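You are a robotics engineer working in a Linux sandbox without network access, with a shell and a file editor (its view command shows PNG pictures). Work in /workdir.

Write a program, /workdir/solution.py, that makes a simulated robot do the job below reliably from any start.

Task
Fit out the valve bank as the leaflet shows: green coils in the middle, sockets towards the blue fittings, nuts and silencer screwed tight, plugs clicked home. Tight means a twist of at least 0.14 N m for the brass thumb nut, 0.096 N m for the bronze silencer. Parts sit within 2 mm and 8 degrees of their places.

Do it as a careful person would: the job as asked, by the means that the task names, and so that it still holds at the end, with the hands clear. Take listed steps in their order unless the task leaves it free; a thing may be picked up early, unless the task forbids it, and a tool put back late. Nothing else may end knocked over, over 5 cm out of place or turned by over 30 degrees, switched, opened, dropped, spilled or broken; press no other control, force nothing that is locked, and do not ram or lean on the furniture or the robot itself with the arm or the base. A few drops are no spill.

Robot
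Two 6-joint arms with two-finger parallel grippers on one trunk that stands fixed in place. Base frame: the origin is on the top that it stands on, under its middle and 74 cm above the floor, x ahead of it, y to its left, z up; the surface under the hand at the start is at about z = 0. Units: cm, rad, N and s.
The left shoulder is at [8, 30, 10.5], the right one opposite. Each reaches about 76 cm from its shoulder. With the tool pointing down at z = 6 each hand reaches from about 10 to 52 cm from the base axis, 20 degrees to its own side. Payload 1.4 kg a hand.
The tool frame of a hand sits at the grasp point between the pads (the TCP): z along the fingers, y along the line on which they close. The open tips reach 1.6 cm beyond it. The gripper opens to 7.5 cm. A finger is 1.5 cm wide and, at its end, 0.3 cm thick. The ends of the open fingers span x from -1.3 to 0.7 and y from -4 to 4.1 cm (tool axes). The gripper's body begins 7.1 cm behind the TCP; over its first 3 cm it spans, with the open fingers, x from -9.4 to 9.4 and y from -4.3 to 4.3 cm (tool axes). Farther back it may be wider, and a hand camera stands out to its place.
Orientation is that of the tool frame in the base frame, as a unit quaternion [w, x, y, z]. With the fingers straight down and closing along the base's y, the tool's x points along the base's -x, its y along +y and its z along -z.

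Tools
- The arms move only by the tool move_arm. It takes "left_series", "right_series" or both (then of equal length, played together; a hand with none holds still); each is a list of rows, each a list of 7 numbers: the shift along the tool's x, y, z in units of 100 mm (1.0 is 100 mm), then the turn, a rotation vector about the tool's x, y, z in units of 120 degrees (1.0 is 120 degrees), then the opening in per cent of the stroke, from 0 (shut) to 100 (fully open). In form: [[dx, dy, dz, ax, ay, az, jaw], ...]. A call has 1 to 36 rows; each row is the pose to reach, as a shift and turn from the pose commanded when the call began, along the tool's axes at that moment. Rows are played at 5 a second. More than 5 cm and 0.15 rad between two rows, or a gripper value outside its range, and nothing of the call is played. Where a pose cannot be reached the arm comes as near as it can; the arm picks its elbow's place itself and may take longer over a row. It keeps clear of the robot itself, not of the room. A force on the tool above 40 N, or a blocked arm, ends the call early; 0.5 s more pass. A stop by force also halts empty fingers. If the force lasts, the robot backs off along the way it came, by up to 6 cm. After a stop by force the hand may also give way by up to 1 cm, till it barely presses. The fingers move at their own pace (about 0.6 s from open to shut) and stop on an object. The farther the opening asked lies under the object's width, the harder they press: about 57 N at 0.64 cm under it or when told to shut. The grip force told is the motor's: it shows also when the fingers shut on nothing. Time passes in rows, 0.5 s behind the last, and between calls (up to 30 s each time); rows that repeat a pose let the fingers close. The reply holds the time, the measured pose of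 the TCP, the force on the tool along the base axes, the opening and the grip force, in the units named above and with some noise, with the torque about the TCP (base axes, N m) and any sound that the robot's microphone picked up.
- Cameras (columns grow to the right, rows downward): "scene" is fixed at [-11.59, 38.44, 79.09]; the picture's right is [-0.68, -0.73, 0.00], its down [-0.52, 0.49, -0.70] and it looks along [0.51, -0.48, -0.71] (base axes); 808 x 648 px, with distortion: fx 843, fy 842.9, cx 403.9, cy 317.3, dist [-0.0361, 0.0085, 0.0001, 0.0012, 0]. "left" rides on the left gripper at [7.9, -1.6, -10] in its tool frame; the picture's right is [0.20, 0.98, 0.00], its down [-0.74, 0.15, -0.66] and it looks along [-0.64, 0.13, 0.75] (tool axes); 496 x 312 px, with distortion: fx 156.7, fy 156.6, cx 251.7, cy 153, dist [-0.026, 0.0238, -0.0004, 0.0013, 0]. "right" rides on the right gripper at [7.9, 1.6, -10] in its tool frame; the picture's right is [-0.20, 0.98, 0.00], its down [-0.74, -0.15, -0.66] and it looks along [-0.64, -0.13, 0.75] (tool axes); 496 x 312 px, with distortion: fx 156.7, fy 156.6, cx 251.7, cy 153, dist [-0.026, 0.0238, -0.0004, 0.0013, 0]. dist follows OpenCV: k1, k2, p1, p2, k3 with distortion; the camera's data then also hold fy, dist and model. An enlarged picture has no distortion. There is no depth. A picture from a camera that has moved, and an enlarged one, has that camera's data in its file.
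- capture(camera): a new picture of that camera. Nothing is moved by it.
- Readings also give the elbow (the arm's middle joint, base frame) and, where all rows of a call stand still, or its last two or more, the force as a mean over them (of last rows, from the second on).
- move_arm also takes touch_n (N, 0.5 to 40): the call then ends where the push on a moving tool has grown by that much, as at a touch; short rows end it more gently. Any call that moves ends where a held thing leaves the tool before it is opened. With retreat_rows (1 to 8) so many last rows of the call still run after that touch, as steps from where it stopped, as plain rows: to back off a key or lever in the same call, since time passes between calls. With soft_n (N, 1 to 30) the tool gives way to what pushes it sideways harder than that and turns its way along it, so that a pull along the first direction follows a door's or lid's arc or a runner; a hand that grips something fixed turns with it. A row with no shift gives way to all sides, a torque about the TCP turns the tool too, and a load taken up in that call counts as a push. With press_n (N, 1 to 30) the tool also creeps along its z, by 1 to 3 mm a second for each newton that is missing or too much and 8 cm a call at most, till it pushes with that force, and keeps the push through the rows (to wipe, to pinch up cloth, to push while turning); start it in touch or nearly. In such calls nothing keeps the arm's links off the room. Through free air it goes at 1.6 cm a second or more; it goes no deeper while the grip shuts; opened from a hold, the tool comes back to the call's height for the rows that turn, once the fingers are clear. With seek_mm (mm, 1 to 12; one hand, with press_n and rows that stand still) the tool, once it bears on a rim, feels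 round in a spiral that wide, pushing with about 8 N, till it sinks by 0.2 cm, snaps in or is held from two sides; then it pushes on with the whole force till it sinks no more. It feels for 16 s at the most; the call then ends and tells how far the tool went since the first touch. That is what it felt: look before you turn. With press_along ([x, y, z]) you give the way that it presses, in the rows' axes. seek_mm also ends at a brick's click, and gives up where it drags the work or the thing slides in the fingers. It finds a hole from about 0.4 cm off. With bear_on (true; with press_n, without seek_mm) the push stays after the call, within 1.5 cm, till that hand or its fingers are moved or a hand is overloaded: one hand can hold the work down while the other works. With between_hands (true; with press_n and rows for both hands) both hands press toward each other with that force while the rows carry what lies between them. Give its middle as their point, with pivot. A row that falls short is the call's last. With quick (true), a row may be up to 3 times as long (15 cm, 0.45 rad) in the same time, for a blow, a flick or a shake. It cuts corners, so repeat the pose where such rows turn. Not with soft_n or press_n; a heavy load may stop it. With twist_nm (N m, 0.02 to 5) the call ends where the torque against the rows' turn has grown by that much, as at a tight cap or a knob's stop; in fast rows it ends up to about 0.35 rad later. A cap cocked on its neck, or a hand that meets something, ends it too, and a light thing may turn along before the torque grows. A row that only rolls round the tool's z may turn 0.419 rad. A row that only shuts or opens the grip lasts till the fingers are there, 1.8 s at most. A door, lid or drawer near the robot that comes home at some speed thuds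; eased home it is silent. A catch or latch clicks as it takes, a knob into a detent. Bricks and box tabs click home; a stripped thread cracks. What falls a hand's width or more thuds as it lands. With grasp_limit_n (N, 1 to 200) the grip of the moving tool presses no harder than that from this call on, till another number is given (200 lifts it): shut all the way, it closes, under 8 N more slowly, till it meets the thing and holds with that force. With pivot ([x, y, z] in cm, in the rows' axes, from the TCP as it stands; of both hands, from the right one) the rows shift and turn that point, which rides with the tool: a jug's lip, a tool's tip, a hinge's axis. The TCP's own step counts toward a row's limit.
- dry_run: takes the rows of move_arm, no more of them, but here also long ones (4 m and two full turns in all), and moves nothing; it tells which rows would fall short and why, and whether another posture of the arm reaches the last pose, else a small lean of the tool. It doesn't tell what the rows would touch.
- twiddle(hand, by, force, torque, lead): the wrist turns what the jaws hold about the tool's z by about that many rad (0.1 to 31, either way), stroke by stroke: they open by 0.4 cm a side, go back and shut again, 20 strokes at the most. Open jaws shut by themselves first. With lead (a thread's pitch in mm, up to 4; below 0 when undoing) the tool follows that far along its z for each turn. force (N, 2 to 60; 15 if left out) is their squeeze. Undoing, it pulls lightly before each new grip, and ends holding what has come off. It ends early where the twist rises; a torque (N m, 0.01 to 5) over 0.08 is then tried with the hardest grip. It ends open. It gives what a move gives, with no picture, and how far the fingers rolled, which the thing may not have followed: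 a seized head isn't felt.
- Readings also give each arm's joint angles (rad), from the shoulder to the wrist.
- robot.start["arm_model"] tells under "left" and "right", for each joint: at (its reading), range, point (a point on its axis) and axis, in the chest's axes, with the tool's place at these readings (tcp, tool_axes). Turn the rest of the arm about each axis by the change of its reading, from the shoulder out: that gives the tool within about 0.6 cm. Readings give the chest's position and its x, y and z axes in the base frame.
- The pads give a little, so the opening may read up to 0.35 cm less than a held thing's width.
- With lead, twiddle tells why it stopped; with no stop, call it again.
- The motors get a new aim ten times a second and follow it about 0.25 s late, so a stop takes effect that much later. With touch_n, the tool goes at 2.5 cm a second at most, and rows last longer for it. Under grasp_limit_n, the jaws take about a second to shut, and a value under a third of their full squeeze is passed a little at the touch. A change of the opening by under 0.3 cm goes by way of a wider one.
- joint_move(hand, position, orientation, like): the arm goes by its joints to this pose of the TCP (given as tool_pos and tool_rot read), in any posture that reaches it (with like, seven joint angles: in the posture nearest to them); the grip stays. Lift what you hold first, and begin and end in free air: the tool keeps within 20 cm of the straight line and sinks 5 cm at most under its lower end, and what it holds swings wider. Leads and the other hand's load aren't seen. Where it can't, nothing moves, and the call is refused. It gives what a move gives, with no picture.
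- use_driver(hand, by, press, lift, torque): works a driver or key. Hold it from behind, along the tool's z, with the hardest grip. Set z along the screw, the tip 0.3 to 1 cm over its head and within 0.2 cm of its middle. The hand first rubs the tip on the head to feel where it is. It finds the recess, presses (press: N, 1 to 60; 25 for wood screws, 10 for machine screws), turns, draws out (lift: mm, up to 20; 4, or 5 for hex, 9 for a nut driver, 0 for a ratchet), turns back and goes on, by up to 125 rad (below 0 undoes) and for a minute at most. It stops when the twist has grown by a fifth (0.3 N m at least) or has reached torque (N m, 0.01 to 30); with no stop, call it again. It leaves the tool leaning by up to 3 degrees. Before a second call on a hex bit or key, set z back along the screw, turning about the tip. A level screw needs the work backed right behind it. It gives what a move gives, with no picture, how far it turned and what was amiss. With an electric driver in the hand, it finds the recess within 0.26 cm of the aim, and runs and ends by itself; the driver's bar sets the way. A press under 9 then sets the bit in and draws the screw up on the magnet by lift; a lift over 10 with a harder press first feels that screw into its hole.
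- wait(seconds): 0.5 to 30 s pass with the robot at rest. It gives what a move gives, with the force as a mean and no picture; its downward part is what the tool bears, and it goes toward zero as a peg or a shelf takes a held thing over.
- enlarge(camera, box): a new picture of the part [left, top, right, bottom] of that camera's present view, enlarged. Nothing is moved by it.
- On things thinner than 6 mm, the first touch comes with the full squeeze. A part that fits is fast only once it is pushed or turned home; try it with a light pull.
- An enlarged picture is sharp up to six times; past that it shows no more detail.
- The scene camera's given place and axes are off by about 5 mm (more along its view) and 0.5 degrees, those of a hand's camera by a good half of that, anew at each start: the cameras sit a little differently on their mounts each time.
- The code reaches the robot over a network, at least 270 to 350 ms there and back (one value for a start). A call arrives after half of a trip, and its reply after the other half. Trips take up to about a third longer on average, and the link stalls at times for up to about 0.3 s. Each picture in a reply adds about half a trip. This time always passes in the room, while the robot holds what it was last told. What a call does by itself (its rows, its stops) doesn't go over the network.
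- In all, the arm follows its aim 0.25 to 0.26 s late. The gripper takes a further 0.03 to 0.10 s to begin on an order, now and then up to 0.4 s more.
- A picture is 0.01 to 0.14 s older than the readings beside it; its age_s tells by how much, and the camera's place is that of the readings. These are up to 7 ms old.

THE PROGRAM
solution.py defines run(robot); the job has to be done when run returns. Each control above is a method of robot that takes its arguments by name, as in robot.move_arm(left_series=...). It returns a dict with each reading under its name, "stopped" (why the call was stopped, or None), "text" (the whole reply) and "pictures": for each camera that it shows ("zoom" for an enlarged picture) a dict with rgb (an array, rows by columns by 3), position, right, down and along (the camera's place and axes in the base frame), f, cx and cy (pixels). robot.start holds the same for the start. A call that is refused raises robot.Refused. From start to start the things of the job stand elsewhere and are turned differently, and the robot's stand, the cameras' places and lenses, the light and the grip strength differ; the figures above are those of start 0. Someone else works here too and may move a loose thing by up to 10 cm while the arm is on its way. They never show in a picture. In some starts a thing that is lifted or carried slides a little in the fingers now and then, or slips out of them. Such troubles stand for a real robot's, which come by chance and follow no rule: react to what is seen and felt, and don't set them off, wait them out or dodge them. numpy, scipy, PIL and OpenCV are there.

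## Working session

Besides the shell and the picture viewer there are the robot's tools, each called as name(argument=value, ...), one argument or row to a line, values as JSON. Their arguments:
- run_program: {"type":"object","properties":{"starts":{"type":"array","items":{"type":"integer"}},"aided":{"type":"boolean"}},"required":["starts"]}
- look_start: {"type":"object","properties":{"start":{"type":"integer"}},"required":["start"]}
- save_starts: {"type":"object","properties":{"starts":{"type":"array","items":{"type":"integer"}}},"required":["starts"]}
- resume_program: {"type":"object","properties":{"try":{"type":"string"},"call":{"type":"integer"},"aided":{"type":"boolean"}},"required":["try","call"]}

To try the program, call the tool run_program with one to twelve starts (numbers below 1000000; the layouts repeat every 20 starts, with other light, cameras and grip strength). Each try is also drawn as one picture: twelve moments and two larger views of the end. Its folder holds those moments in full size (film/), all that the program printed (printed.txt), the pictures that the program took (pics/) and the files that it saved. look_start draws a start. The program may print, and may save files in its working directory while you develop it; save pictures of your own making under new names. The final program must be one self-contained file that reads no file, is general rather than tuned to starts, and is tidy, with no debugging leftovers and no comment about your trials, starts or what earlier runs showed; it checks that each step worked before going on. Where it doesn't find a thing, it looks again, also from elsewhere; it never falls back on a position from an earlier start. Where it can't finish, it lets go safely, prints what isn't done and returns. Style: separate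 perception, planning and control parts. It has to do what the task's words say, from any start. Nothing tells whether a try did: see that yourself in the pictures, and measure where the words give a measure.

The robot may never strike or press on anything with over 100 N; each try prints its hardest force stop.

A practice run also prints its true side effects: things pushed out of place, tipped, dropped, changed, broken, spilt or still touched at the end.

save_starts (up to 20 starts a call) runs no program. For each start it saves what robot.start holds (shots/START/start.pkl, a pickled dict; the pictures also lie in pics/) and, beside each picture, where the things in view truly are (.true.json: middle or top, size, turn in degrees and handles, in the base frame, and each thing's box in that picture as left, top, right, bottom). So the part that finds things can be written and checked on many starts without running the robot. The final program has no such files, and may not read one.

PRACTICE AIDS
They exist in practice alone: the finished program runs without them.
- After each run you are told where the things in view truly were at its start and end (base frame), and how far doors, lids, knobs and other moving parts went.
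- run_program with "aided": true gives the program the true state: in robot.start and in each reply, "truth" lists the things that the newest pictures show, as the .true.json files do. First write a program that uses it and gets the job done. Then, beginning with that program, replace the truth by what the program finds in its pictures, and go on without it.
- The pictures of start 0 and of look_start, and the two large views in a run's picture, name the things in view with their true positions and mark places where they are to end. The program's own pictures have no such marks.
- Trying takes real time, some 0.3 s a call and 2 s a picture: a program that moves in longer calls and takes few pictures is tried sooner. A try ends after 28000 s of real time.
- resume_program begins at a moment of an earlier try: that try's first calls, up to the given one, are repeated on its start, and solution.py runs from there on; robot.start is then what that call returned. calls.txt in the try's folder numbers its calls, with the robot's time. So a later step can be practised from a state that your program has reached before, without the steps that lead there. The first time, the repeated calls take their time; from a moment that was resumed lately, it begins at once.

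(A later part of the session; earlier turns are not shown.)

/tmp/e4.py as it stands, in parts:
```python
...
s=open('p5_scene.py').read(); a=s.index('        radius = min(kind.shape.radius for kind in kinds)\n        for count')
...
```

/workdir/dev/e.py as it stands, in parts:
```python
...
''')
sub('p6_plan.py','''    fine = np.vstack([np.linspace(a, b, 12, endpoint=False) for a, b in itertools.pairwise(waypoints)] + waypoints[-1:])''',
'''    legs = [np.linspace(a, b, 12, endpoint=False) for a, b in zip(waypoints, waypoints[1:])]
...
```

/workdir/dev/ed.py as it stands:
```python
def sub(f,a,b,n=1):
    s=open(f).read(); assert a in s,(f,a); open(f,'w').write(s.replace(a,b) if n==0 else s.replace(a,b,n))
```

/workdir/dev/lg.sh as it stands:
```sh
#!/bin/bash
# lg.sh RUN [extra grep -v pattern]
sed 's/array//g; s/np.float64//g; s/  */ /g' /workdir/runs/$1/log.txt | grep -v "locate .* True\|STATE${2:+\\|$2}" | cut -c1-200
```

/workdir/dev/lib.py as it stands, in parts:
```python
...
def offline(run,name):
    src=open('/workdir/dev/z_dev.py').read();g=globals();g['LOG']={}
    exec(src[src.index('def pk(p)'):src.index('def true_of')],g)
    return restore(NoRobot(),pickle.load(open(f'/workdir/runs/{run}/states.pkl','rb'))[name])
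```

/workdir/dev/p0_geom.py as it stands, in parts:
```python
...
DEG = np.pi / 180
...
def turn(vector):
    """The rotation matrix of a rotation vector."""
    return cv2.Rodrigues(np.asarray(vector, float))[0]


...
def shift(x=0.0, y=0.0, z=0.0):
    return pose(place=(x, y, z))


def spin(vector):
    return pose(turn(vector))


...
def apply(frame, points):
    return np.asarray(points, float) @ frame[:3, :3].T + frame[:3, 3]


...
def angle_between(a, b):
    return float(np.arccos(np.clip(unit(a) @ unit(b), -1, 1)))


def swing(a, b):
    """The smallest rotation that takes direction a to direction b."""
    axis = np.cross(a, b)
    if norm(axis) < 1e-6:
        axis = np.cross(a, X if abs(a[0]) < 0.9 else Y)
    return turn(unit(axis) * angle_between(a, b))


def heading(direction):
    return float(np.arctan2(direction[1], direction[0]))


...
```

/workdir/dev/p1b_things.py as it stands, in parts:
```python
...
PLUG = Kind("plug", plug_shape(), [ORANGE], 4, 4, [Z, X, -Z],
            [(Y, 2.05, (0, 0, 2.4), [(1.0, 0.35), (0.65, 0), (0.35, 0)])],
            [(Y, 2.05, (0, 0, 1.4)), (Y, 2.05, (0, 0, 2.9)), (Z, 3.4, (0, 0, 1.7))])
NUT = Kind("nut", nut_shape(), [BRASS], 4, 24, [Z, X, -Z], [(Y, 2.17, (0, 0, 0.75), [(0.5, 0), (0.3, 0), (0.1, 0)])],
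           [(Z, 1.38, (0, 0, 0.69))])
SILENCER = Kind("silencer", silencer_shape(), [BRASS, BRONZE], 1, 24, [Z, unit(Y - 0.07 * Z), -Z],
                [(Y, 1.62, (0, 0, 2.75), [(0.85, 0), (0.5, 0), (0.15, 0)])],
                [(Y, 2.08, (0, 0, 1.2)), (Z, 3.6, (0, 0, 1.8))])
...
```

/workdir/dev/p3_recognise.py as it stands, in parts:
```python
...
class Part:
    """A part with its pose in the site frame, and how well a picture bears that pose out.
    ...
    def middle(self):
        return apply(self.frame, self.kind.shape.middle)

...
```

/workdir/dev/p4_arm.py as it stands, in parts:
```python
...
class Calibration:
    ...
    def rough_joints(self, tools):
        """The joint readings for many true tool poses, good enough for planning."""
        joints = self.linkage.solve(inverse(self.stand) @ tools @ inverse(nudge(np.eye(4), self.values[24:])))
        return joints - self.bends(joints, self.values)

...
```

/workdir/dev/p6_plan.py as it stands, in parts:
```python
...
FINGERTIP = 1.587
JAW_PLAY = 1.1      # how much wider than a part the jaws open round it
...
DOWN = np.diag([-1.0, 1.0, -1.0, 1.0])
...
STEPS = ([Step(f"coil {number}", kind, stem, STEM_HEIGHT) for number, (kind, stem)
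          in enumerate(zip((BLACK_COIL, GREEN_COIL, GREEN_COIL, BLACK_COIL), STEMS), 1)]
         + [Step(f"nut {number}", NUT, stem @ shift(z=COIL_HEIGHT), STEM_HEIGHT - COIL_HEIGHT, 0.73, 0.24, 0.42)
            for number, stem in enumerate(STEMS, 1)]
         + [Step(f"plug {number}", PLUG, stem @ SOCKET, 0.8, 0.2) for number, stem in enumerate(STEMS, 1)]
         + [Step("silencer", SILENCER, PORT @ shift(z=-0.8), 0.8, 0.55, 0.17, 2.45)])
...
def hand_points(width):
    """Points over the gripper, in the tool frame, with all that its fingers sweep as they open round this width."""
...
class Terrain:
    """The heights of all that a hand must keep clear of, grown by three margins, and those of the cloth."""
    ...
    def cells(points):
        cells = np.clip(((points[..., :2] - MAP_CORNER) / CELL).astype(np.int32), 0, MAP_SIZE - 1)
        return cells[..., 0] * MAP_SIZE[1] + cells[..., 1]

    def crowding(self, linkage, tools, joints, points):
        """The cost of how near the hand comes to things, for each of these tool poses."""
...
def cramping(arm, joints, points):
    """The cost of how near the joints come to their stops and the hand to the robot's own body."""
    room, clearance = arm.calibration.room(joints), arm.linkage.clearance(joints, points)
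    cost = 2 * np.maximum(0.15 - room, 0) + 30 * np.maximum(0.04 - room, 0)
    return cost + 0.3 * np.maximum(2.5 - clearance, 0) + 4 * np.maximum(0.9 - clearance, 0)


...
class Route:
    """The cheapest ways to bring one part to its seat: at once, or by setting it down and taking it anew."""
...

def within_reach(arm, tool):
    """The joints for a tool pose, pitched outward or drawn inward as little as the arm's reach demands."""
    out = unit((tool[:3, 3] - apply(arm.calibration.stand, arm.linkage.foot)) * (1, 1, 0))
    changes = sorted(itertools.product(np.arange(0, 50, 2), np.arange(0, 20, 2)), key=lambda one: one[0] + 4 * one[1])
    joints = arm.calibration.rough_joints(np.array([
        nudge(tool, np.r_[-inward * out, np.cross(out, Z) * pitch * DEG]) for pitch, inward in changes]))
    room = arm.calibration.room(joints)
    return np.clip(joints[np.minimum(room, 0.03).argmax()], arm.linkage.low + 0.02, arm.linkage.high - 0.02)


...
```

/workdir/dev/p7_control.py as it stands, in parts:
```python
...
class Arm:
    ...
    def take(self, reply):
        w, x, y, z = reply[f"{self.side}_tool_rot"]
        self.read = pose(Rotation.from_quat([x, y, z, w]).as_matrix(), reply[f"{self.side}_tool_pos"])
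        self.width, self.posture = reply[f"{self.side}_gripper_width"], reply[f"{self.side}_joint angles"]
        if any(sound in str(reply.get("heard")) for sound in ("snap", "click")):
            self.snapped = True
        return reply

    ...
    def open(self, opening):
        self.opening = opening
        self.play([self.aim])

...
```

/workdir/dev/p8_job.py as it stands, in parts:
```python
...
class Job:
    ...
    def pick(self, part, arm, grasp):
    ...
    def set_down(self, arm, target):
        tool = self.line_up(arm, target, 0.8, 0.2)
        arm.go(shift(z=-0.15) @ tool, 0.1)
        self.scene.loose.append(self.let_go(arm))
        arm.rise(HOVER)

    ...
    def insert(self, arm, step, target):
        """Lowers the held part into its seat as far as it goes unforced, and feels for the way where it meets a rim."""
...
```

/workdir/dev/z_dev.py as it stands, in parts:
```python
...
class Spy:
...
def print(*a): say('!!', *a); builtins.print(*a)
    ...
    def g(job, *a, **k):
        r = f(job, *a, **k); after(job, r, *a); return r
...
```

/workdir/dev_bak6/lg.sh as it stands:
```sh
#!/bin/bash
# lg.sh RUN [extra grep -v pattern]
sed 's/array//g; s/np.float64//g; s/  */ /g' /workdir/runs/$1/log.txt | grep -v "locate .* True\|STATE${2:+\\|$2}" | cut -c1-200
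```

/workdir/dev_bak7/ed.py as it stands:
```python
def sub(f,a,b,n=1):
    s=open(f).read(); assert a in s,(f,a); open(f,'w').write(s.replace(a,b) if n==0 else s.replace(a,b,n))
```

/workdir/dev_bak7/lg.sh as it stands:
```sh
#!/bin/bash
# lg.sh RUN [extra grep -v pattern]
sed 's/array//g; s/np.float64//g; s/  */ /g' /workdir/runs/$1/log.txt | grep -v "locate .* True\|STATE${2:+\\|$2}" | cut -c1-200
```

```bash
cd /workdir/dev; cat > an16.py <<'E'
from lib import *
for r,n in (('026_start33','plug 3'),('029_start44','nut 3'),('029_start55','nut 3'),('029_start55','plug 3'),('026_start37','plug 4'),('029_start58','plug 3'),('026_start36','nut 3')):
    job=offline(r,n); step=[s for s in STEPS if s not in job.done][0]
    for p in job.scene.loose:
        if p.kind is step.kind:
            t=time.process_time(); R=Route(job.arms,job.scene,p,step); c,arm,g=R.pick(p.frame)
            print(r[-2:],n,step.name,p.middle,'tilt %.0f'%(angle_between(p.frame[:3,2],Z)/DEG),'cost %.1f floor %.1f'%(c,np.min([*R.onward.values()])),arm and arm.side,g and (float(g.width),apply(g.frame,Z*1.2),(p.frame@g.frame)[2,1:3]),'cpu %.1f'%(time.process_time()-t))
E
python3 an16.py; ./lg.sh 029_start44 | sed -n '/DONE nut 3/,/DONE nut 4/p' | head -30 | cut -c1-160
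```

```text
33 plug 3 plug 4 [ 13.8  -30.11   1.02] tilt 90 cost 6.7 floor 0.2 right (1.5499999999999998, array([0.28, 0.  , 2.97]), array([ 0.  , -0.97])) cpu 1.2
55 nut 3 nut 4 [20.62 -5.51  1.09] tilt 90 cost 4.9 floor 0.2 left (2.17, array([-0.1 , -0.  ,  0.81]), array([ 0.  , -0.87])) cpu 1.2
55 plug 3 plug 4 [  1.21 -31.26   1.62] tilt 82 cost 5.4 floor 0.2 right (2.05, array([0.  , 0.04, 2.4 ]), array([ 0.53, -0.84])) cpu 1.1
37 plug 4 silencer [ 21.34 -16.18   0.9 ] tilt 94 cost 4.7 floor 0.1 right (1.62, array([-0.  ,  0.21,  2.63]), array([ 0. , -0.9])) cpu 1.1
58 plug 3 plug 4 [-10.67 -29.45   0.99] tilt 90 cost 4.2 floor 0.2 right (2.05, array([0.03, 0.  , 2.38]), array([ 0.  , -0.87])) cpu 1.0
36 nut 3 nut 4 [ 19.72 -13.7    1.32] tilt 43 cost 5.1 floor 0.2 left (2.17, array([ 0.11, -0.  ,  0.72]), array([-0.03, -0.85])) cpu 1.1
407 808 # DONE nut 3 (([1.7, 0. , 7.7]), 0, -3.0)
410 813 Closeup 54 nut 2 [19.29 5.19 1.08] tilt 90 [0.49 0.71] 
410 813 route [19.29 5.19 1.08] cost 20.52 left cpu 1.0
413 820 Closeup 55 nut 1 [19.35 5.07 1.09] tilt 90 [0.37 0.58] ('moved', ([ 0.06, -0.12, 0.01]), ([10. , -0.15, -2.26]))
413 820 route [19.35 5.07 1.09] cost 20.31 left cpu 0.0
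420 832 HeldCloseup 56 nut 2 [ 0.4 -0.02 1.33] tilt 60 [0.71 0.7 ] ('moved', ([ 0.18, -0.02, -0.1 ]), ([-0.1 , 0.14, -0.18]))
420 832 # picked left nut [19.35 5.07 1.09] lean 31 w 2.07 est [18.87 5.14 3.35] err [-0.13 -0.06 0.05] tilt 91 yaw -91.0
424 841 HeldCloseup 57 nut 2 [ 0.41 -0.01 1.31] tilt 60 [0.68 0.74] ('moved', ([ 0.01, 0. , -0.02]), ([-0.06, -0.51, -0.1 ]))
424 841 height 1.14 est [ -1.84 -11.01 6.22] err [0.16 0.09 0.12] tilt 91 yaw 120.0
425 845 # lined [ -1.3 -10.75 5.07] lean 30 est [ -1.87 -11.05 5.74] err [0.13 0.15 0.04] tilt 91 yaw 120.0
428 850 # set down [ -1.3 -10.75 5.07] tilt 90
428 850 route [ -1.88 -11.01 5.13] cost 1.98 left cpu 1.0
431 860 Closeup 58 nut 2 [ -2.26 -10.84 5.14] tilt 90 [0.67 0.7 ] ('moved', ([-0.38, 0.17, 0.01]), ([12.66, 7.58, 0.66]))
431 860 route [ -2.26 -10.84 5.14] cost 1.68 left cpu 0.0
438 870 HeldCloseup 59 nut 2 [-0.21 0.01 1.54] tilt 136 [0.72 0.77] ('moved', ([-0.02, 0.01, 0.1 ]), ([-0.18, 0.57, -0.18]))
438 870 # picked left nut [ -2.26 -10.84 5.14] lean 45 w 2.04 est [ -2.26 -10.66 7.58] err [-0.06 0.04 -0.02] tilt 90 yaw 121.0
442 879 HeldCloseup 60 nut 2 [-0.22 0.01 1.55] tilt 135 [0.72 0.78] ('moved', ([-0.01, 0. , 0.02]), ([-0.23, -0.21, -0.22]))
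442 879 height 1.08 est [ -1.99 -11.09 5.76] err [-0.09 0.01 0.06] tilt 1 yaw -21.0
443 883 # lined [ -1.9 -11.1 3.99] lean 45 est [ -1.93 -11.09 5.31] err [-0.03 0.01 0.01] tilt 1 yaw -21.0
446 888 # set down [ -1.9 -11.1 3.99] tilt 0
446 888 route [ -2.02 -11.09 4.72] cost 0.17 left cpu 0.0
449 897 Closeup 61 nut 2 [ -1.92 -11.07 4.7 ] tilt 0 [0.7 0.77] ('moved', ([ 0.1 , 0.02, -0.03]), ([ 0.27, -0.07, 149.96]))
449 897 route [ -1.92 -11.07 4.7 ] cost -0.13 left cpu 0.0
456 908 HeldCloseup 62 nut 2 [0.02 0.01 1.01] tilt 179 [0.75 0.8 ] ('moved', ([-0.05, 0.01, -0. ]), ([ 0.18, -0.49, 0. ]))
456 908 # picked left nut [ -1.92 -11.07 4.7 ] lean 0 w 2.04 est [ -1.92 -10.87 7.3 ] err [-0.02 0.03 -0. ] tilt 0 yaw -21.0
460 916 HeldCloseup 63 nut 2 [0.03 0.01 0.99] tilt 179 [0.79 0.79] ('moved', ([ 0.01, 0. , -0.02]), ([-0.09, -0.39, -0. ]))
460 916 height 1.65 est [ 1.64 -5.06 9.31] err [-0.06 0.04 0.01] tilt 1 yaw -141.0
463 924 # lined [ 1.73 -5.2 6.97] lean 1 est [ 1.68 -5.26 8.87] err [-0.02 0.04 0.07] tilt 1 yaw -141.0
467 926 HeldCloseup 64 nut 2 [0.04 0.01 0.98] tilt 178 [0.78 0.78] ('moved', ([ 0.01, -0. , -0.01]), ([-0.37, -1.11, -0.01]))
467 926 height 0.79 est [ 1.73 -5.19 8.45] err [0.03 0.01 0.05] tilt 0 yaw -140.0
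```

```bash
cd /workdir/dev; cat > /tmp/e6.py <<'E'
import sys; sys.path.insert(0,'/workdir/dev')
from ed import sub
sub('p6_plan.py','''def within_reach(arm, tool):''','''def plan_shove(arms, scene, part):
    """The cost, the arm, the first tool pose and the shift with which shut fingers push a part into the open."""
    around, everything, points = Terrain(scene, part), Terrain(scene), hand_points(-JAW_PLAY)
    body, best = apply(part.frame, part.kind.shape.points), (np.inf, None, None, None)
    for angle in np.arange(0, 360, 30) * DEG:
        way = turn(Z * angle) @ X
        swept = body + np.linspace(0, 3.5, 12)[:, None, None] * way
        blocked, hemmed = ((heights.take(around.cells(swept)) - swept[..., 2]).clip(min=0).mean(axis=1)
                           for heights in (around.heights, around.levels[-1]))
        behind = np.r_[part.middle[:2], body[:, 2].min() + 0.55 + FINGERTIP] + way * ((body - part.middle) @ way).min()
        for gap_behind, arm in itertools.product((1.1, 2.5), arms):
            tools = np.array([shift(*behind - gap_behind * way + aside * np.cross(Z, way)) @ spin(Z * yaw * DEG) @ DOWN
                              for aside in (0, -0.2, 0.2, -0.5, 0.5) for yaw in range(0, 360, 30)])
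            costs = 0
            for distance in np.linspace(0, gap_behind + 3, 6):
                moved, terrain = shift(*distance * way) @ tools, around if distance else everything
                joints = arm.calibration.rough_joints(moved)
                costs = np.maximum(costs, terrain.crowding(arm.linkage, moved, joints, points)
                                   + 3 * cramping(arm, joints, points))
            cost = costs.min() + 20 * (blocked.max() - blocked[0]) + 3 * hemmed[-1]
            best = min(best, (cost, arm, tools[costs.argmin()], (gap_behind + 3) * way), key=lambda one: one[0])
    return best


def within_reach(arm, tool):''')
E
python3 /tmp/e6.py; cat > an17.py <<'E'
from lib import *
job=offline('029_start44','nut 3'); sc=job.scene; base=list(sc.loose)
def tr(kind,R,place,step,z=None):
    p=Part(kind,kind.set_down(R,np.array([*place,0.]))); sc.loose=base+[p]
    t=time.process_time(); Rt=Route(job.arms,sc,p,STEPS[step]); c,arm,g=Rt.pick(p.frame); t1=time.process_time(); s=plan_shove(job.arms,sc,p)
    print(kind.name,p.middle,'cost %.1f'%c,g and (float(g.width),apply(g.frame,Z*1.2),(p.frame@g.frame)[2,1:3]),'| shove %.1f'%s[0],s[1].side,s[2][:3,3],'yaw %.0f'%(heading(-s[2][:3,0])/DEG),s[3],'cpu %.1f %.1f'%(t1-t,time.process_time()-t1))
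I=np.eye(3)
tr(NUT,swing(X,Z)@turn(X*0),(19.3,5.1),7); tr(NUT,turn(Z*90*DEG)@swing(X,Z),(19.5,5.1),7); tr(NUT,I,(19.5,5.1),7)
for y in (7.8,2.6,-2.6):
    tr(NUT,I,(1.7,y),7); tr(NUT,turn(Z*90*DEG)@swing(X,Z),(1.,y),7); tr(PLUG,swing(X,Z),(1.7,y),8); tr(SILENCER,swing(X,Z),(1.7,y),12)
tr(NUT,I,(5.75,3),7); tr(PLUG,turn(Z*90*DEG)@swing(X,Z),(5.7,3),8); tr(NUT,I,(-5.8,2.6),7); tr(NUT,I,(-2,2.6),7);tr(NUT,I,(-8.6,2.6),7)
E
python3 an17.py
```

```text
nut [19.3   5.1   1.08] cost 23.4 (0.8799999999999999, array([ 0.29, -0.  ,  0.69]), array([-0., -1.])) | shove 2.5 left [19.5   2.92  2.14] yaw -90 [0.  4.1 0. ] cpu 1.3 0.7
nut [19.5   5.1   1.08] cost 11.0 (0.8799999999999999, array([0.28, 0.07, 0.69]), array([-0.  , -0.97])) | shove 1.7 left [20.    1.91  2.14] yaw -120 [0.  5.5 0. ] cpu 1.2 0.7
nut [19.5   5.1   0.69] cost 15.3 (2.17, array([-0.07,  0.  ,  1.03]), array([ 0.  , -0.97])) | shove 2.6 left [20.    1.52  2.14] yaw -120 [0.  5.5 0. ] cpu 0.6 0.7
nut [1.7  7.8  4.68] cost 38.6 (2.17, array([-0.  ,  0.  ,  0.64]), array([ 0., -1.])) | shove 4.0 left [-1.88  7.8   6.13] yaw -0 [5.5 0.  0. ] cpu 0.5 0.7
nut [1.   7.8  5.07] cost 40.6 (2.17, array([0.2 , 0.  , 0.95]), array([ 0.  , -0.71])) | shove 3.0 left [3.18 7.8  6.13] yaw -0 [-4.1  0.   0. ] cpu 1.2 0.7
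plug [1.7 7.8 5. ] cost 40.0 (2.05, array([-0.68,  0.  ,  2.21]), array([ 0.  , -0.71])) | shove 4.0 left [-2.5   7.8   6.13] yaw -0 [5.5 0.  0. ] cpu 1.4 0.7
silencer [1.7  7.8  5.03] cost 40.6 (1.62, array([-0.33,  0.  ,  2.42]), array([ 0.  , -0.71])) | shove 2.2 left [-2.6   7.8   6.13] yaw -0 [5.5 0.  0. ] cpu 1.4 0.7
nut [1.7  2.6  4.68] cost 38.6 (2.17, array([-0.  ,  0.  ,  0.64]), array([ 0., -1.])) | shove 4.0 left [-1.88  2.6   6.13] yaw -0 [5.5 0.  0. ] cpu 0.5 0.7
nut [1.   2.6  5.07] cost 40.6 (2.17, array([0.2 , 0.  , 0.95]), array([ 0.  , -0.71])) | shove 3.0 left [3.18 2.6  6.13] yaw -0 [-4.1  0.   0. ] cpu 1.2 0.7
plug [1.7 2.6 5. ] cost 40.0 (2.05, array([-0.68,  0.  ,  2.21]), array([ 0.  , -0.71])) | shove 4.0 left [-2.5   2.6   6.13] yaw -0 [5.5 0.  0. ] cpu 1.3 0.7
silencer [1.7  2.6  5.03] cost 40.6 (1.62, array([-0.33,  0.  ,  2.42]), array([ 0.  , -0.71])) | shove 2.2 left [-2.6   2.6   6.13] yaw -0 [5.5 0.  0. ] cpu 1.3 0.7
nut [ 1.7  -2.6   4.68] cost 38.6 (2.17, array([-0.  ,  0.  ,  0.64]), array([ 0., -1.])) | shove 4.0 left [-1.88 -2.6   6.13] yaw -0 [5.5 0.  0. ] cpu 0.6 0.8
nut [ 1.   -2.6   5.07] cost 35.5 (2.17, array([ 0.28, -0.  ,  0.68]), array([-0.  , -0.97])) | shove 3.0 left [ 3.18 -2.6   6.13] yaw -0 [-4.1  0.   0. ] cpu 1.3 0.7
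plug [ 1.7 -2.6  5. ] cost 40.0 (2.05, array([-0.68,  0.  ,  2.21]), array([ 0.  , -0.71])) | shove 3.7 left [-2.5  -2.6   6.13] yaw -0 [5.5 0.  0. ] cpu 1.4 0.7
silencer [ 1.7  -2.6   5.03] cost 40.6 (1.62, array([-0.33,  0.  ,  2.42]), array([ 0.  , -0.71])) | shove 2.0 left [-2.6  -2.6   6.13] yaw -0 [5.5 0.  0. ] cpu 1.3 0.7
nut [5.75 3.   2.19] cost 0.9 (2.17, array([0.  , 0.  , 0.64]), array([ 0., -1.])) | shove 5.1 left [ 6.25 -0.58  3.64] yaw -0 [0.  5.5 0. ] cpu 0.1 0.8
plug [5.7  3.   2.51] cost 6.8 (2.9, array([ 0.29, -0.  ,  1.7 ]), array([-0., -1.])) | shove 4.7 left [ 6.2  -1.2   3.64] yaw -0 [0.  5.5 0. ] cpu 1.3 0.7
nut [-5.8   2.6   2.19] cost 3.0 (2.17, array([-0.2 ,  0.  ,  0.95]), array([ 0.  , -0.71])) | shove 12.1 left [-6.    0.42  3.64] yaw -90 [0.  4.1 0. ] cpu 0.5 0.7
nut [-2.    2.6   4.68] cost 23.9 (2.17, array([0.01, 0.04, 0.83]), array([ 0.  , -0.87])) | shove 0.9 left [0.18 2.6  6.13] yaw -0 [-4.1  0.   0. ] cpu 0.5 0.7
nut [-8.6   2.6   0.69] cost 2.1 (2.17, array([-0.  ,  0.  ,  0.64]), array([ 0., -1.])) | shove 2.2 left [-8.8  -0.98  2.14] yaw -90 [0.  5.5 0. ] cpu 0.6 0.8
```

```bash
cd /workdir/dev; ls -la; wc -l p[0-9]*.py; cat build.sh
```

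```text
total 6332
drwxr-xr-x  2 agent agent    4096 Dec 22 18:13 .
drwxr-xr-x 11 agent agent    4096 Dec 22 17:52 ..
-rw-r--r--  1 agent agent     881 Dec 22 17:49 an10.py
-rw-r--r--  1 agent agent     878 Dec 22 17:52 an11.py
-rw-r--r--  1 agent agent     863 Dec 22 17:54 an12.py
-rw-r--r--  1 agent agent     754 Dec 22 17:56 an13.py
-rw-r--r--  1 agent agent     955 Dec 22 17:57 an14.py
-rw-r--r--  1 agent agent     539 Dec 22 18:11 an15.py
-rw-r--r--  1 agent agent     704 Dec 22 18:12 an16.py
-rw-r--r--  1 agent agent    1004 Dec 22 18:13 an17.py
-rw-r--r--  1 agent agent    1012 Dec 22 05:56 an3.py
-rw-r--r--  1 agent agent     692 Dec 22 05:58 an4.py
-rw-r--r--  1 agent agent     718 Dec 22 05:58 an5.py
-rw-r--r--  1 agent agent    2056 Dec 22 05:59 an6.py
-rw-r--r--  1 agent agent    1268 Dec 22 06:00 an7.py
-rw-r--r--  1 agent agent    2300 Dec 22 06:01 an8.py
-rw-r--r--  1 agent agent    2699 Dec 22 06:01 an9.py
-rw-r--r--  1 agent agent     663 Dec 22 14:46 b1.py
-rw-r--r--  1 agent agent    1046 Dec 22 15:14 b2.py
-rw-r--r--  1 agent agent    1110 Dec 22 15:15 b3.py
-rw-r--r--  1 agent agent    1996 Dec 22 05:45 base.py
-rw-r--r--  1 agent agent    2653 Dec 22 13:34 boxes1.pkl
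-rw-r--r--  1 agent agent    2653 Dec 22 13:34 boxes2.pkl
-rwxr-xr-x  1 agent agent     290 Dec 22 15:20 build.sh
-rw-r--r--  1 agent agent     913 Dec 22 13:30 c1.py
-rw-r--r--  1 agent agent    4014 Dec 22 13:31 c2.py
-rw-r--r--  1 agent agent     944 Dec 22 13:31 c3.py
-rw-r--r--  1 agent agent    2829 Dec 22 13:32 c4.py
-rw-r--r--  1 agent agent    1423 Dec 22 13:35 c5.py
-rw-r--r--  1 agent agent     485 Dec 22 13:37 c6.py
-rw-r--r--  1 agent agent    3236 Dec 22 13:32 caps.pkl
-rw-r--r--  1 agent agent 2297963 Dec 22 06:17 col.pkl
-rw-r--r--  1 agent agent     342 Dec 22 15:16 cv.py
-rw-r--r--  1 agent agent     712 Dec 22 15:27 e.py
-rw-r--r--  1 agent agent     127 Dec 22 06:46 ed.py
-rw-r--r--  1 agent agent    1149 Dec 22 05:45 ex1.py
-rw-r--r--  1 agent agent    1073 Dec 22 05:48 ex2.py
-rw-r--r--  1 agent agent    2077 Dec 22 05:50 ex3.py
-rw-r--r--  1 agent agent    1712 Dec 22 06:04 ex4.py
-rwxr-xr-x  1 agent agent     177 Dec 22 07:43 lg.sh
-rw-r--r--  1 agent agent    2645 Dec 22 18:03 lib.py
-rw-r--r--  1 agent agent   16056 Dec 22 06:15 loc8.pkl
-rw-r--r--  1 agent agent  316890 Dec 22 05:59 man.pkl
-rw-r--r--  1 agent agent    2261 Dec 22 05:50 meas.py
-rw-r--r--  1 agent agent    9033 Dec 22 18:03 mock.py
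-rw-r--r--  1 agent agent   13388 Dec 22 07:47 old_p8.py
-rw-r--r--  1 agent agent    3651 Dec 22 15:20 p0_geom.py
-rw-r--r--  1 agent agent    6452 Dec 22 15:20 p1_shape.py
-rw-r--r--  1 agent agent   10513 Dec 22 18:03 p1b_things.py
-rw-r--r--  1 agent agent    5051 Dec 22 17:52 p1c_arm.py
-rw-r--r--  1 agent agent   10525 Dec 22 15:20 p2_fit.py
-rw-r--r--  1 agent agent   13022 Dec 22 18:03 p3_recognise.py
-rw-r--r--  1 agent agent    4524 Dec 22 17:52 p4_arm.py
-rw-r--r--  1 agent agent   12021 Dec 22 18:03 p5_scene.py
-rw-r--r--  1 agent agent   22564 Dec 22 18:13 p6_plan.py
-rw-r--r--  1 agent agent    5764 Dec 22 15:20 p7_control.py
-rw-r--r--  1 agent agent   19397 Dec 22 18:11 p8_job.py
-rw-r--r--  1 agent agent    7102 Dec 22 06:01 par.py
-rw-r--r--  1 agent agent 3366185 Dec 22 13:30 probe.pkl
-rw-r--r--  1 agent agent     522 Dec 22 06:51 pv.py
-rw-r--r--  1 agent agent     532 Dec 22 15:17 s1.py
-rw-r--r--  1 agent agent     711 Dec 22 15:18 s2.py
-rw-r--r--  1 agent agent     588 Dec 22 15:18 s3.py
-rw-r--r--  1 agent agent     439 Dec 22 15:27 s4.py
-rw-r--r--  1 agent agent     533 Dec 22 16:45 s5.py
-rw-r--r--  1 agent agent     461 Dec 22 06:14 t1.py
-rw-r--r--  1 agent agent     606 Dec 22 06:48 t10.py
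-rw-r--r--  1 agent agent     400 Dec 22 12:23 t11.py
-rw-r--r--  1 agent agent     427 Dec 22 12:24 t12.py
-rw-r--r--  1 agent agent    2179 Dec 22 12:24 t13.py
-rw-r--r--  1 agent agent    1399 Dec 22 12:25 t14.py
-rw-r--r--  1 agent agent    1349 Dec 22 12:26 t15.py
-rw-r--r--  1 agent agent     442 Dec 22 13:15 t16.py
-rw-r--r--  1 agent agent    1219 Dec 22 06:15 t2.py
-rw-r--r--  1 agent agent    2068 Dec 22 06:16 t3.py
-rw-r--r--  1 agent agent    2956 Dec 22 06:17 t4.py
-rw-r--r--  1 agent agent    1963 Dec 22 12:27 t5.py
-rw-r--r--  1 agent agent     933 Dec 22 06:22 t6.py
-rw-r--r--  1 agent agent     866 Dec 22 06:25 t7.py
-rw-r--r--  1 agent agent     433 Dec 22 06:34 t8.py
-rw-r--r--  1 agent agent     274 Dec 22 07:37 t9.py
-rw-r--r--  1 agent agent   10793 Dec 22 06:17 views8.pkl
-rw-r--r--  1 agent agent    1678 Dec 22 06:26 x1.py
-rw-r--r--  1 agent agent    1530 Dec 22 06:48 x2.py
-rw-r--r--  1 agent agent    1855 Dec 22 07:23 x3.py
-rw-r--r--  1 agent agent     424 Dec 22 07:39 x4.py
-rw-r--r--  1 agent agent    2148 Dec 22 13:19 x5.py
-rw-r--r--  1 agent agent     844 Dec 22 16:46 y_drop.py
-rw-r--r--  1 agent agent    9718 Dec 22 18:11 z_dev.py
   117 p0_geom.py
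   123 p1_shape.py
   207 p1b_things.py
    88 p1c_arm.py
   195 p2_fit.py
   237 p3_recognise.py
    90 p4_arm.py
   210 p5_scene.py
   395 p6_plan.py
   121 p7_control.py
   407 p8_job.py
  2190 total
#!/bin/bash
# build.sh [extra files]: concatenates the parts into solution.py
cd /workdir/dev; cat p0_geom.py p1_shape.py p1b_things.py p1c_arm.py p2_fit.py p3_recognise.py p4_arm.py p5_scene.py p6_plan.py p7_control.py p8_job.py "$@" > ../solution.py; python3 -m py_compile ../solution.py
```

```bash
cd /workdir/dev; cat p8_job.py
```

```text
# ======================================================================================================================
# The job
# ======================================================================================================================

LOOKALIKES = [[BLACK_COIL], [GREEN_COIL], [PLUG], [NUT, SILENCER]]
# Places to look down from, in the site frame: x, y to the hand's own side, height, and the hand's turn in degrees.
SURVEY_VIEWS = [(-4, 12, 17, 0), (9, 15, 16, 0), (7, 27, 19, 0), (-12, 19, 17, 0)]
FIRST_VIEWS = [SURVEY_VIEWS[0], SURVEY_VIEWS[0], (-2, 4, 17, 0), (0, 10, 21, 0)]
SEARCH_VIEWS = [(-8, 4, 14, 0), (12, 8, 12, -50), (14, 22, 12, -80), (14, 22, 12, 60), (-2, 8, 14, -80),
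                (-10, 14, 14, -90), (-7, 24, 15, 70), (3, 27, 20, 70), (0, 0, 13, 0), (20, 25, 12, 0)]
PATIENCE = 12       # setbacks in one step after which the job is given up
EMPTY = 0.8         # jaws that close farther than this hold nothing


class Job:
    def __init__(self, robot):
        self.scene, self.troubles = Scene(), (Setback, robot.Refused, ValueError)
        width, height = np.shape(robot.start["pictures"]["scene"]["rgb"])[1::-1]
        site = find_board(*read_picture(robot.enlarge(camera="scene", box=[0, 0, width, height])))
        self.arms = [Arm(robot, side, inverse(site), self.scene) for side in ("left", "right")]
        self.move_stand(inverse(site))
        self.leaflet_poses = np.array([shift(x, y) @ spin(Z * yaw * DEG) for x in np.arange(20, 30, 0.3)
                                       for y in np.arange(-22, 22, 0.6) for yaw in np.arange(-6, 6.1, 1.5)])
        self.leaflet_votes = np.zeros(len(self.leaflet_poses))
        self.views = {arm: itertools.cycle(SURVEY_VIEWS + SEARCH_VIEWS) for arm in self.arms}
        self.route, self.tries = None, 0    # the plan for the part in hand, and how often it was offered to its seat
        self.started = None                 # the arm and the part that it has left on the present step's seat
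        self.done = []

    def move_stand(self, base):
        """Notes where the robot stands in the site frame, also for an arm that has not yet seen the board."""
        self.scene.posts = [(apply(base, (0, 0, 0)), 6.5, 60)]
        for arm in self.arms:
            self.scene.posts.append((apply(base, arm.linkage.foot), 5.5, 13))
            if not arm.calibration.values.any():
                arm.calibration.base = base

    # ---- Moving about

    def travel(self, arm, goal, shake=0.0):
        for other in self.arms:
            if other is not arm:
                self.park(other)
        arm.follow(plan_path(arm, Terrain(self.scene), goal)[1:], shake=shake)

    def park(self, arm):
        if not arm.parked:
            outward = shift(*arm.linkage.foot[:2]) @ spin(Z * np.sign(arm.linkage.foot[1]) * 25 * DEG)
            rest = arm.linkage.solve(outward @ shift(27, 0, 22) @ spin(-Y * 20 * DEG) @ DOWN)
            arm.follow(plan_path(arm, Terrain(self.scene), rest)[1:])
            arm.parked = True

    # ---- Finding the parts

    def missing(self, kind, support=0.0):
        """How many parts of a kind are neither fitted, nor held, nor seen with this much support."""
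        parts = [part for part in self.scene.loose if part.support >= support]
        parts += self.scene.fitted + [arm.held for arm in self.arms if arm.held]
        return kind.count - sum(part.kind is kind for part in parts)

    def take_stock(self, eye, keep=None):
        """Drops the parts that the newest wide picture no longer shows, and adds those that it shows anew."""
        scene = self.scene
        if not eye.located:
            return
        scene.loose = [part for part in scene.loose if part is keep or not eye.is_gone(part)]
        for kinds in LOOKALIKES:
            for places in eye.strays(kinds)[:6]:
                if any(self.missing(kind, 0.65) > 0 for kind in kinds):
                    part = max((eye.closeup(kinds, place) for place in places), key=lambda part: part.support)
                    known = any(norm(part.middle - other.middle) < 1.2 for other in scene.loose + scene.fitted)
                    if part.sure and not known:
                        scene.loose.append(part)

    def view_from(self, arm, x, y, z, yaw):
        side = np.sign(arm.linkage.foot[1])
        goals = np.array([within_reach(arm, shift(x + ahead, side * y, z) @ spin(Z * side * yaw * DEG) @ DOWN)
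                          for ahead in range(0, 10, 2)])
        self.travel(arm, goals[arm.linkage.clearance(goals, hand_points(FULL_OPENING)).clip(max=0.8).argmax()])

    def lock_on(self, arm):
        """Looks down from one place after another till this hand's camera has found the board."""
        arm.opening = FULL_OPENING
        for view in FIRST_VIEWS:
            self.view_from(arm, *view)
            arm.eye.find_mount()
            arm.eye.look()
            if arm.eye.located:
                return
            if not any(one.calibration.values.any() for one in self.arms):
                self.move_stand(inverse(find_board(arm.eye.wide, arm.read @ arm.eye.mount)))
        raise Setback(f"the {arm.side} camera does not find the board")

    def survey(self):
        """Lets each hand look over its side of the table, for the parts, the leaflet and the bare mat."""
        for arm in self.arms:
            arm.anchor()
        for arm in self.arms:
            self.lock_on(arm)
            for number, view in enumerate(SURVEY_VIEWS):
                if number > 0:
                    arm.opening = 3.0 if number % 2 else FULL_OPENING
                    self.view_from(arm, *view)
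                    if number == 1:
                        arm.eye.find_mount()
                    arm.eye.look()
                if arm.eye.located:
                    self.move_stand(arm.calibration.stand)
                    arm.eye.map_mat()
                    self.leaflet_votes += arm.eye.leaflet_evidence(self.leaflet_poses)
                    self.scene.leaflet = self.leaflet_poses[self.leaflet_votes.argmax()]
                    self.take_stock(arm.eye)
        self.scene.leaflet_found = True

    def search(self, kind):
        """Looks from one place after another, the least lately used first, till no part of this kind is missing."""
        for arm in sorted(self.arms, key=lambda arm: arm.parked):
            for _ in SURVEY_VIEWS + SEARCH_VIEWS:
                if self.missing(kind) <= 0:
                    return
                arm.opening = FULL_OPENING
                self.view_from(arm, *next(self.views[arm]))
                arm.eye.look()
                self.take_stock(arm.eye)

    # ---- Taking a part

    def fetch(self, step):
        """Takes up a part for this step: one that lies in the way, or else the one easiest to bring to its seat."""
        self.search(step.kind)
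        parts = [part for part in self.scene.loose if part.kind is step.kind]
        parts = [part for part in parts if part.on_manifold] or parts
        routes = [Route(self.arms, self.scene, part, step) for part in parts]
        choices = [(*route.pick(route.part.frame), route) for route in routes]
        _, arm, grasp, self.route = min(choices, key=lambda choice: choice[0], default=(None,) * 4)
        if arm is None:
            self.scene.loose = [part for part in self.scene.loose if part.kind is not step.kind]
            raise Setback(f"no {step.kind.name} is found that a hand can take")
        self.tries = 0
        self.pick(self.route.part, *self.approach(self.route, arm, grasp))

    def approach(self, route, arm, grasp):
        """Brings a hand over a part and looks at it closely. Returns the arm and the grasp once the two agree."""
        part = route.part
        for worth in (0.3, 0.8, 2, 5):
            tool = part.frame @ grasp.frame
            arm.opening = grasp.width + JAW_PLAY
            arm.failures.append(tool)
            self.travel(arm, within_reach(arm, backed_off(tool, HOVER)), shake=1)
            picture, = arm.eye.look((part.middle, part.kind.shape.radius + 1.3))
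            seen = arm.eye.closeup([part.kind], part.middle, picture, part)
            if not seen.likely:
                raise Setback(f"the {part.kind.name} is not where it was")
            arm.failures.pop()
            part.frame, looked = seen.frame, arm
            self.take_stock(arm.eye, part)
            route.terrain = Terrain(self.scene, part)
            _, arm, grasp = route.pick(part.frame, (arm, tool, worth))
            if arm is None:
                raise Setback(f"no hand can take the {part.kind.name}")
            change = gap(part.frame @ grasp.frame, tool)
            if arm is looked and norm(change[:3]) < 1.0 and norm(change[3:]) < 12 * DEG:
                return arm, grasp
        raise Setback(f"the {part.kind.name} looks different each time")

    def pick(self, part, arm, grasp):
        tool = part.frame @ grasp.frame
        arm.opening = grasp.width + JAW_PLAY
        arm.failures.append(tool)
        arm.follow([arm.calibration.joints(backed_off(tool, height)) for height in (HOVER - 0.6, 1.2, 0.2)], 0.3)
        arm.trim(tool, 0.12)
        miss = (inverse(tool) @ arm.tool)[:3, 3]
        arm.shut()
        self.scene.loose.remove(part)
        arm.held = Part(part.kind, shift(-miss[0], 0, -miss[2]) @ inverse(grasp.frame))
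        arm.rise(STEM_HEIGHT + 0.7 if part.on_manifold else HOVER)
        self.check_held(arm)
        arm.failures.pop()

    def check_held(self, arm, picture=None):
        seen = arm.eye.held_part(picture) if arm.width > EMPTY else None
        if not (seen and seen.likely):
            arm.held.support = 0.0
            raise Setback(f"the {arm.held.kind.name} is not in the hand as it should be")
        arm.held = seen

    # ---- Bringing it to its seat

    def deliver(self, arm, step):
        """Brings the held part to its seat, or to a place from which a better hold can be had."""
        target, at_seat = self.route.place(arm) if arm.held.likely and self.tries < 3 else (None, False)
        if target is None:
            self.put_aside(arm)
        elif not at_seat:
            self.set_down(arm, target)
        else:
            self.tries += 1
            arm.snapped = False
            self.insert(arm, step, target)
            if step.torque:
                self.start_thread(arm, step)
            elif step.catch:
                self.click(arm, step)
            self.leave(arm, step)

    def line_up(self, arm, target, height, tolerance):
        """Brings the held part to this height above a target, by what the hand's camera sees of both."""
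        planned = tool = target @ inverse(arm.held.frame)
        self.travel(arm, within_reach(arm, shift(z=height + 0.5) @ tool), shake=1)
        for _ in range(3):
            self.look_at_held(arm, target)
            tool = tool_for(target, arm.held, tool)
            if norm(gap(tool, planned)[:3]) > 0.6 or norm(gap(tool, planned)[3:]) > 7 * DEG:
                raise Setback(f"the {arm.held.kind.name} has moved in the fingers")
            miss = gap(shift(z=height) @ tool, arm.tool)
            arm.trim(shift(z=height) @ tool, tolerance, shake=1)
            if norm(miss[:2]) < 0.3 and norm(miss[3:]) < 1.5 * DEG:
                break
        return tool

    def look_at_held(self, arm, target):
        """Finds anew where the hand and its part are; returns that part's height over the target."""
        middle, radius = apply(arm.tool, arm.held.middle), arm.held.kind.shape.radius
        picture, _ = arm.eye.look((middle, radius + 0.6), (target[:3, 3], 6))
        self.check_held(arm, picture)
        return (arm.tool @ arm.held.frame)[2, 3] - target[2, 3]

    def let_go(self, arm):
        part = Part(arm.held.kind, arm.tool @ arm.held.frame, support=arm.held.support)
        arm.held = None
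        arm.open(min(arm.width + JAW_PLAY, FULL_OPENING))
        return part

    def set_down(self, arm, target):
        tool = self.line_up(arm, target, 0.8, 0.2)
        arm.go(shift(z=-0.15) @ tool, 0.1)
        self.scene.loose.append(self.let_go(arm))
        arm.rise(HOVER)

    def put_aside(self, arm):
        """Lowers whatever the hand holds on to a free patch till it touches, and lets go."""
        reach = arm.held.kind.shape.radius
        tool = free_tool(arm, Terrain(self.scene), reach + 1)
        self.travel(arm, within_reach(arm, shift(z=2 * reach) @ tool))
        for height in np.arange(2 * reach - 0.4, -0.7, -0.4):
            arm.go(shift(z=height) @ tool, 0.1)
            if arm.tool[2, 3] > tool[2, 3] + height + 0.4:
                break
        self.let_go(arm)
        arm.rise(HOVER + 1)
        arm.eye.look()
        self.take_stock(arm.eye)

    def insert(self, arm, step, target):
        """Lowers the held part into its seat as far as it goes unforced, and feels for the way where it meets a rim."""
        tool = self.line_up(arm, target, step.depth + 0.3, 0.08)
        for attempt, offset in enumerate((0, 0, -0.12, 0.12)):
            if attempt > 0:
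                tool = tool_for(target, arm.held, tool) @ shift(x=offset)
                arm.rise(max(tool[2, 3] + step.depth + 0.4 - arm.tool[2, 3], 0.6))
                arm.trim(shift(z=step.depth + 0.3) @ tool, 0.08, shake=1)
            height = arm.tool[2, 3] - tool[2, 3]
            for level in np.linspace(height, step.catch - 0.25, 2 + int(height - step.catch))[1:]:
                arm.go(shift(z=level) @ tool, 0.12)
                if arm.tool[2, 3] - tool[2, 3] > level + 0.7:
                    break
            if self.look_at_held(arm, target) < step.catch + 0.16:
                return
            arm.press(8, 3, seek_mm=min(3 + attempt, 5))
            if self.look_at_held(arm, target) < step.catch + 0.2 or arm.snapped:
                return
        raise Setback(f"the {step.kind.name} does not go into its seat")

    def click(self, arm, step):
        for force in (10, 16, 24):
            if not arm.snapped:
                arm.press(force, 8)
        if not (arm.snapped or arm.holds_fast()):
            raise Setback(f"the {step.kind.name} has not clicked")

    def start_thread(self, arm, step):
        tool = shift(z=-0.3) @ arm.tool
        last = stroke_range(arm, Terrain(self.scene), tool, round(arm.width, 1))[1]
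        arm.roll(step.seat, tool, min(last, 1.5), 0.14, twist_nm=step.torque)
        if not arm.holds_fast():
            raise Setback(f"the thread of the {step.kind.name} has not caught")

    def leave(self, arm, step):
        self.let_go(arm)
        self.started = arm, Part(step.kind, step.seat)
        self.scene.fitted.append(self.started[1])

    # ---- Making it fast

    def screw(self, arm, step, part):
        """Turns a part on its thread, stroke by stroke, till it bears the twist."""
        width = part.kind.holds[0][1]
        tool = step.seat @ shift(z=step.tips + FINGERTIP) @ DOWN
        first, last = stroke_range(arm, Terrain(self.scene, part), tool, width)
        middle = (first + last) / 2
        arm.opening = width + 1.4
        if norm(gap(tool, arm.tool)[:3]) > 1.5:
            self.travel(arm, within_reach(arm, shift(z=2) @ tool @ spin(Z * middle)), shake=1)
            arm.eye.look()
            arm.go(tool @ spin(Z * middle), 0.2)
        for _ in range(int(70 / max(last - first, 1))):
            if self.stroke(arm, step, tool, first, last, 40, 0.28, 0.6 * step.torque):
                if self.stroke(arm, step, tool, middle - 0.4, middle + 0.5, 200, 0.05, step.torque):
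                    return True
            if arm.gripped < EMPTY:
                break
        return False

    def stroke(self, arm, step, tool, first, last, squeeze, rate, twist):
        """Goes back with open jaws, grips, turns and opens. Returns whether the twist stopped the turn."""
        opening = arm.opening
        arm.roll(step.seat, shift(z=0.1) @ tool, first, 0.28)
        arm.eye.look()
        arm.shut(squeeze)
        stopped = arm.gripped > EMPTY and arm.roll(step.seat, tool, last, rate, twist_nm=twist)
        arm.open(opening)
        return stopped

    def secure(self, step):
        """Tightens the part that was left on the seat, if it is screwed, and looks whether it sits as it should."""
        arm, part = self.started
        tight = not step.torque or self.screw(arm, step, part)
        arm.rise(2.5)
        seen = arm.eye.seated_part(part)
        if seen.likely and tight and abs(gap(seen.frame, step.seat)[2]) < (0.33 if step.catch else 0.2):
            self.started = None
            self.done.append(step)
            return
        if not (seen.likely and step.torque):
            self.started = None
            self.scene.fitted.remove(part)
            self.scene.loose += [seen] if seen.likely else []
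        raise Setback(f"the {step.kind.name} does not sit as it should")

    # ---- The whole job

    def recover(self, step):
        """Brings the working hand out of contact after a setback, and looks anew for the part that it was after."""
        self.scene.loose = [part for part in self.scene.loose if not self.route or part is not self.route.part]
        for arm in self.arms:
            if arm.parked:
                continue
            if arm.held and arm.width < EMPTY:
                arm.held = None
            elif arm.held and norm((arm.tool @ arm.held.frame - step.seat)[:3, 3]) < step.depth and arm.holds_fast():
                self.leave(arm, step)
            elif not arm.held and arm.opening == 0:
                arm.open(min(arm.width + JAW_PLAY, FULL_OPENING))
            arm.rise(float(np.clip(13 - arm.tool[2, 3], 0.5, 5)))
            if not arm.held:
                arm.open(FULL_OPENING)
            arm.eye.look()
            self.take_stock(arm.eye)
            if arm.held:
                self.check_held(arm)

    def advance(self, step):
        """Does the next thing that this step needs."""
        carriers = [arm for arm in self.arms if arm.held]
        if not self.scene.leaflet_found:
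            self.survey()
        elif self.started:
            self.secure(step)
        elif carriers:
            self.deliver(carriers[0], step)
        else:
            self.fetch(step)

    def complete(self, step):
        """Works at a step till it is done or patience runs out."""
        setbacks = 0
        for _ in range(4 * PATIENCE):
            try:
                self.advance(step)
            except self.troubles as setback:
                print(f"{step.name}: {setback}")
                setbacks += 1
                with contextlib.suppress(*self.troubles):
                    self.recover(step)
            if step in self.done or setbacks > PATIENCE:
                break
        return step in self.done

    def withdraw(self):
        """Puts down what a hand still holds, and takes both hands away from the work."""
        for arm in sorted(self.arms, key=lambda arm: arm.parked):
            with contextlib.suppress(*self.troubles):
                if arm.held:
                    self.put_aside(arm)
                self.park(arm)


def run(robot):
    job = Job(robot)
    for step in STEPS:
        if not job.complete(step):
            break
    job.withdraw()
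    left = [step.name for step in STEPS if step not in job.done]
    print(f"Not done: {', '.join(left)}." if left else "The valve bank is fitted out.")
```

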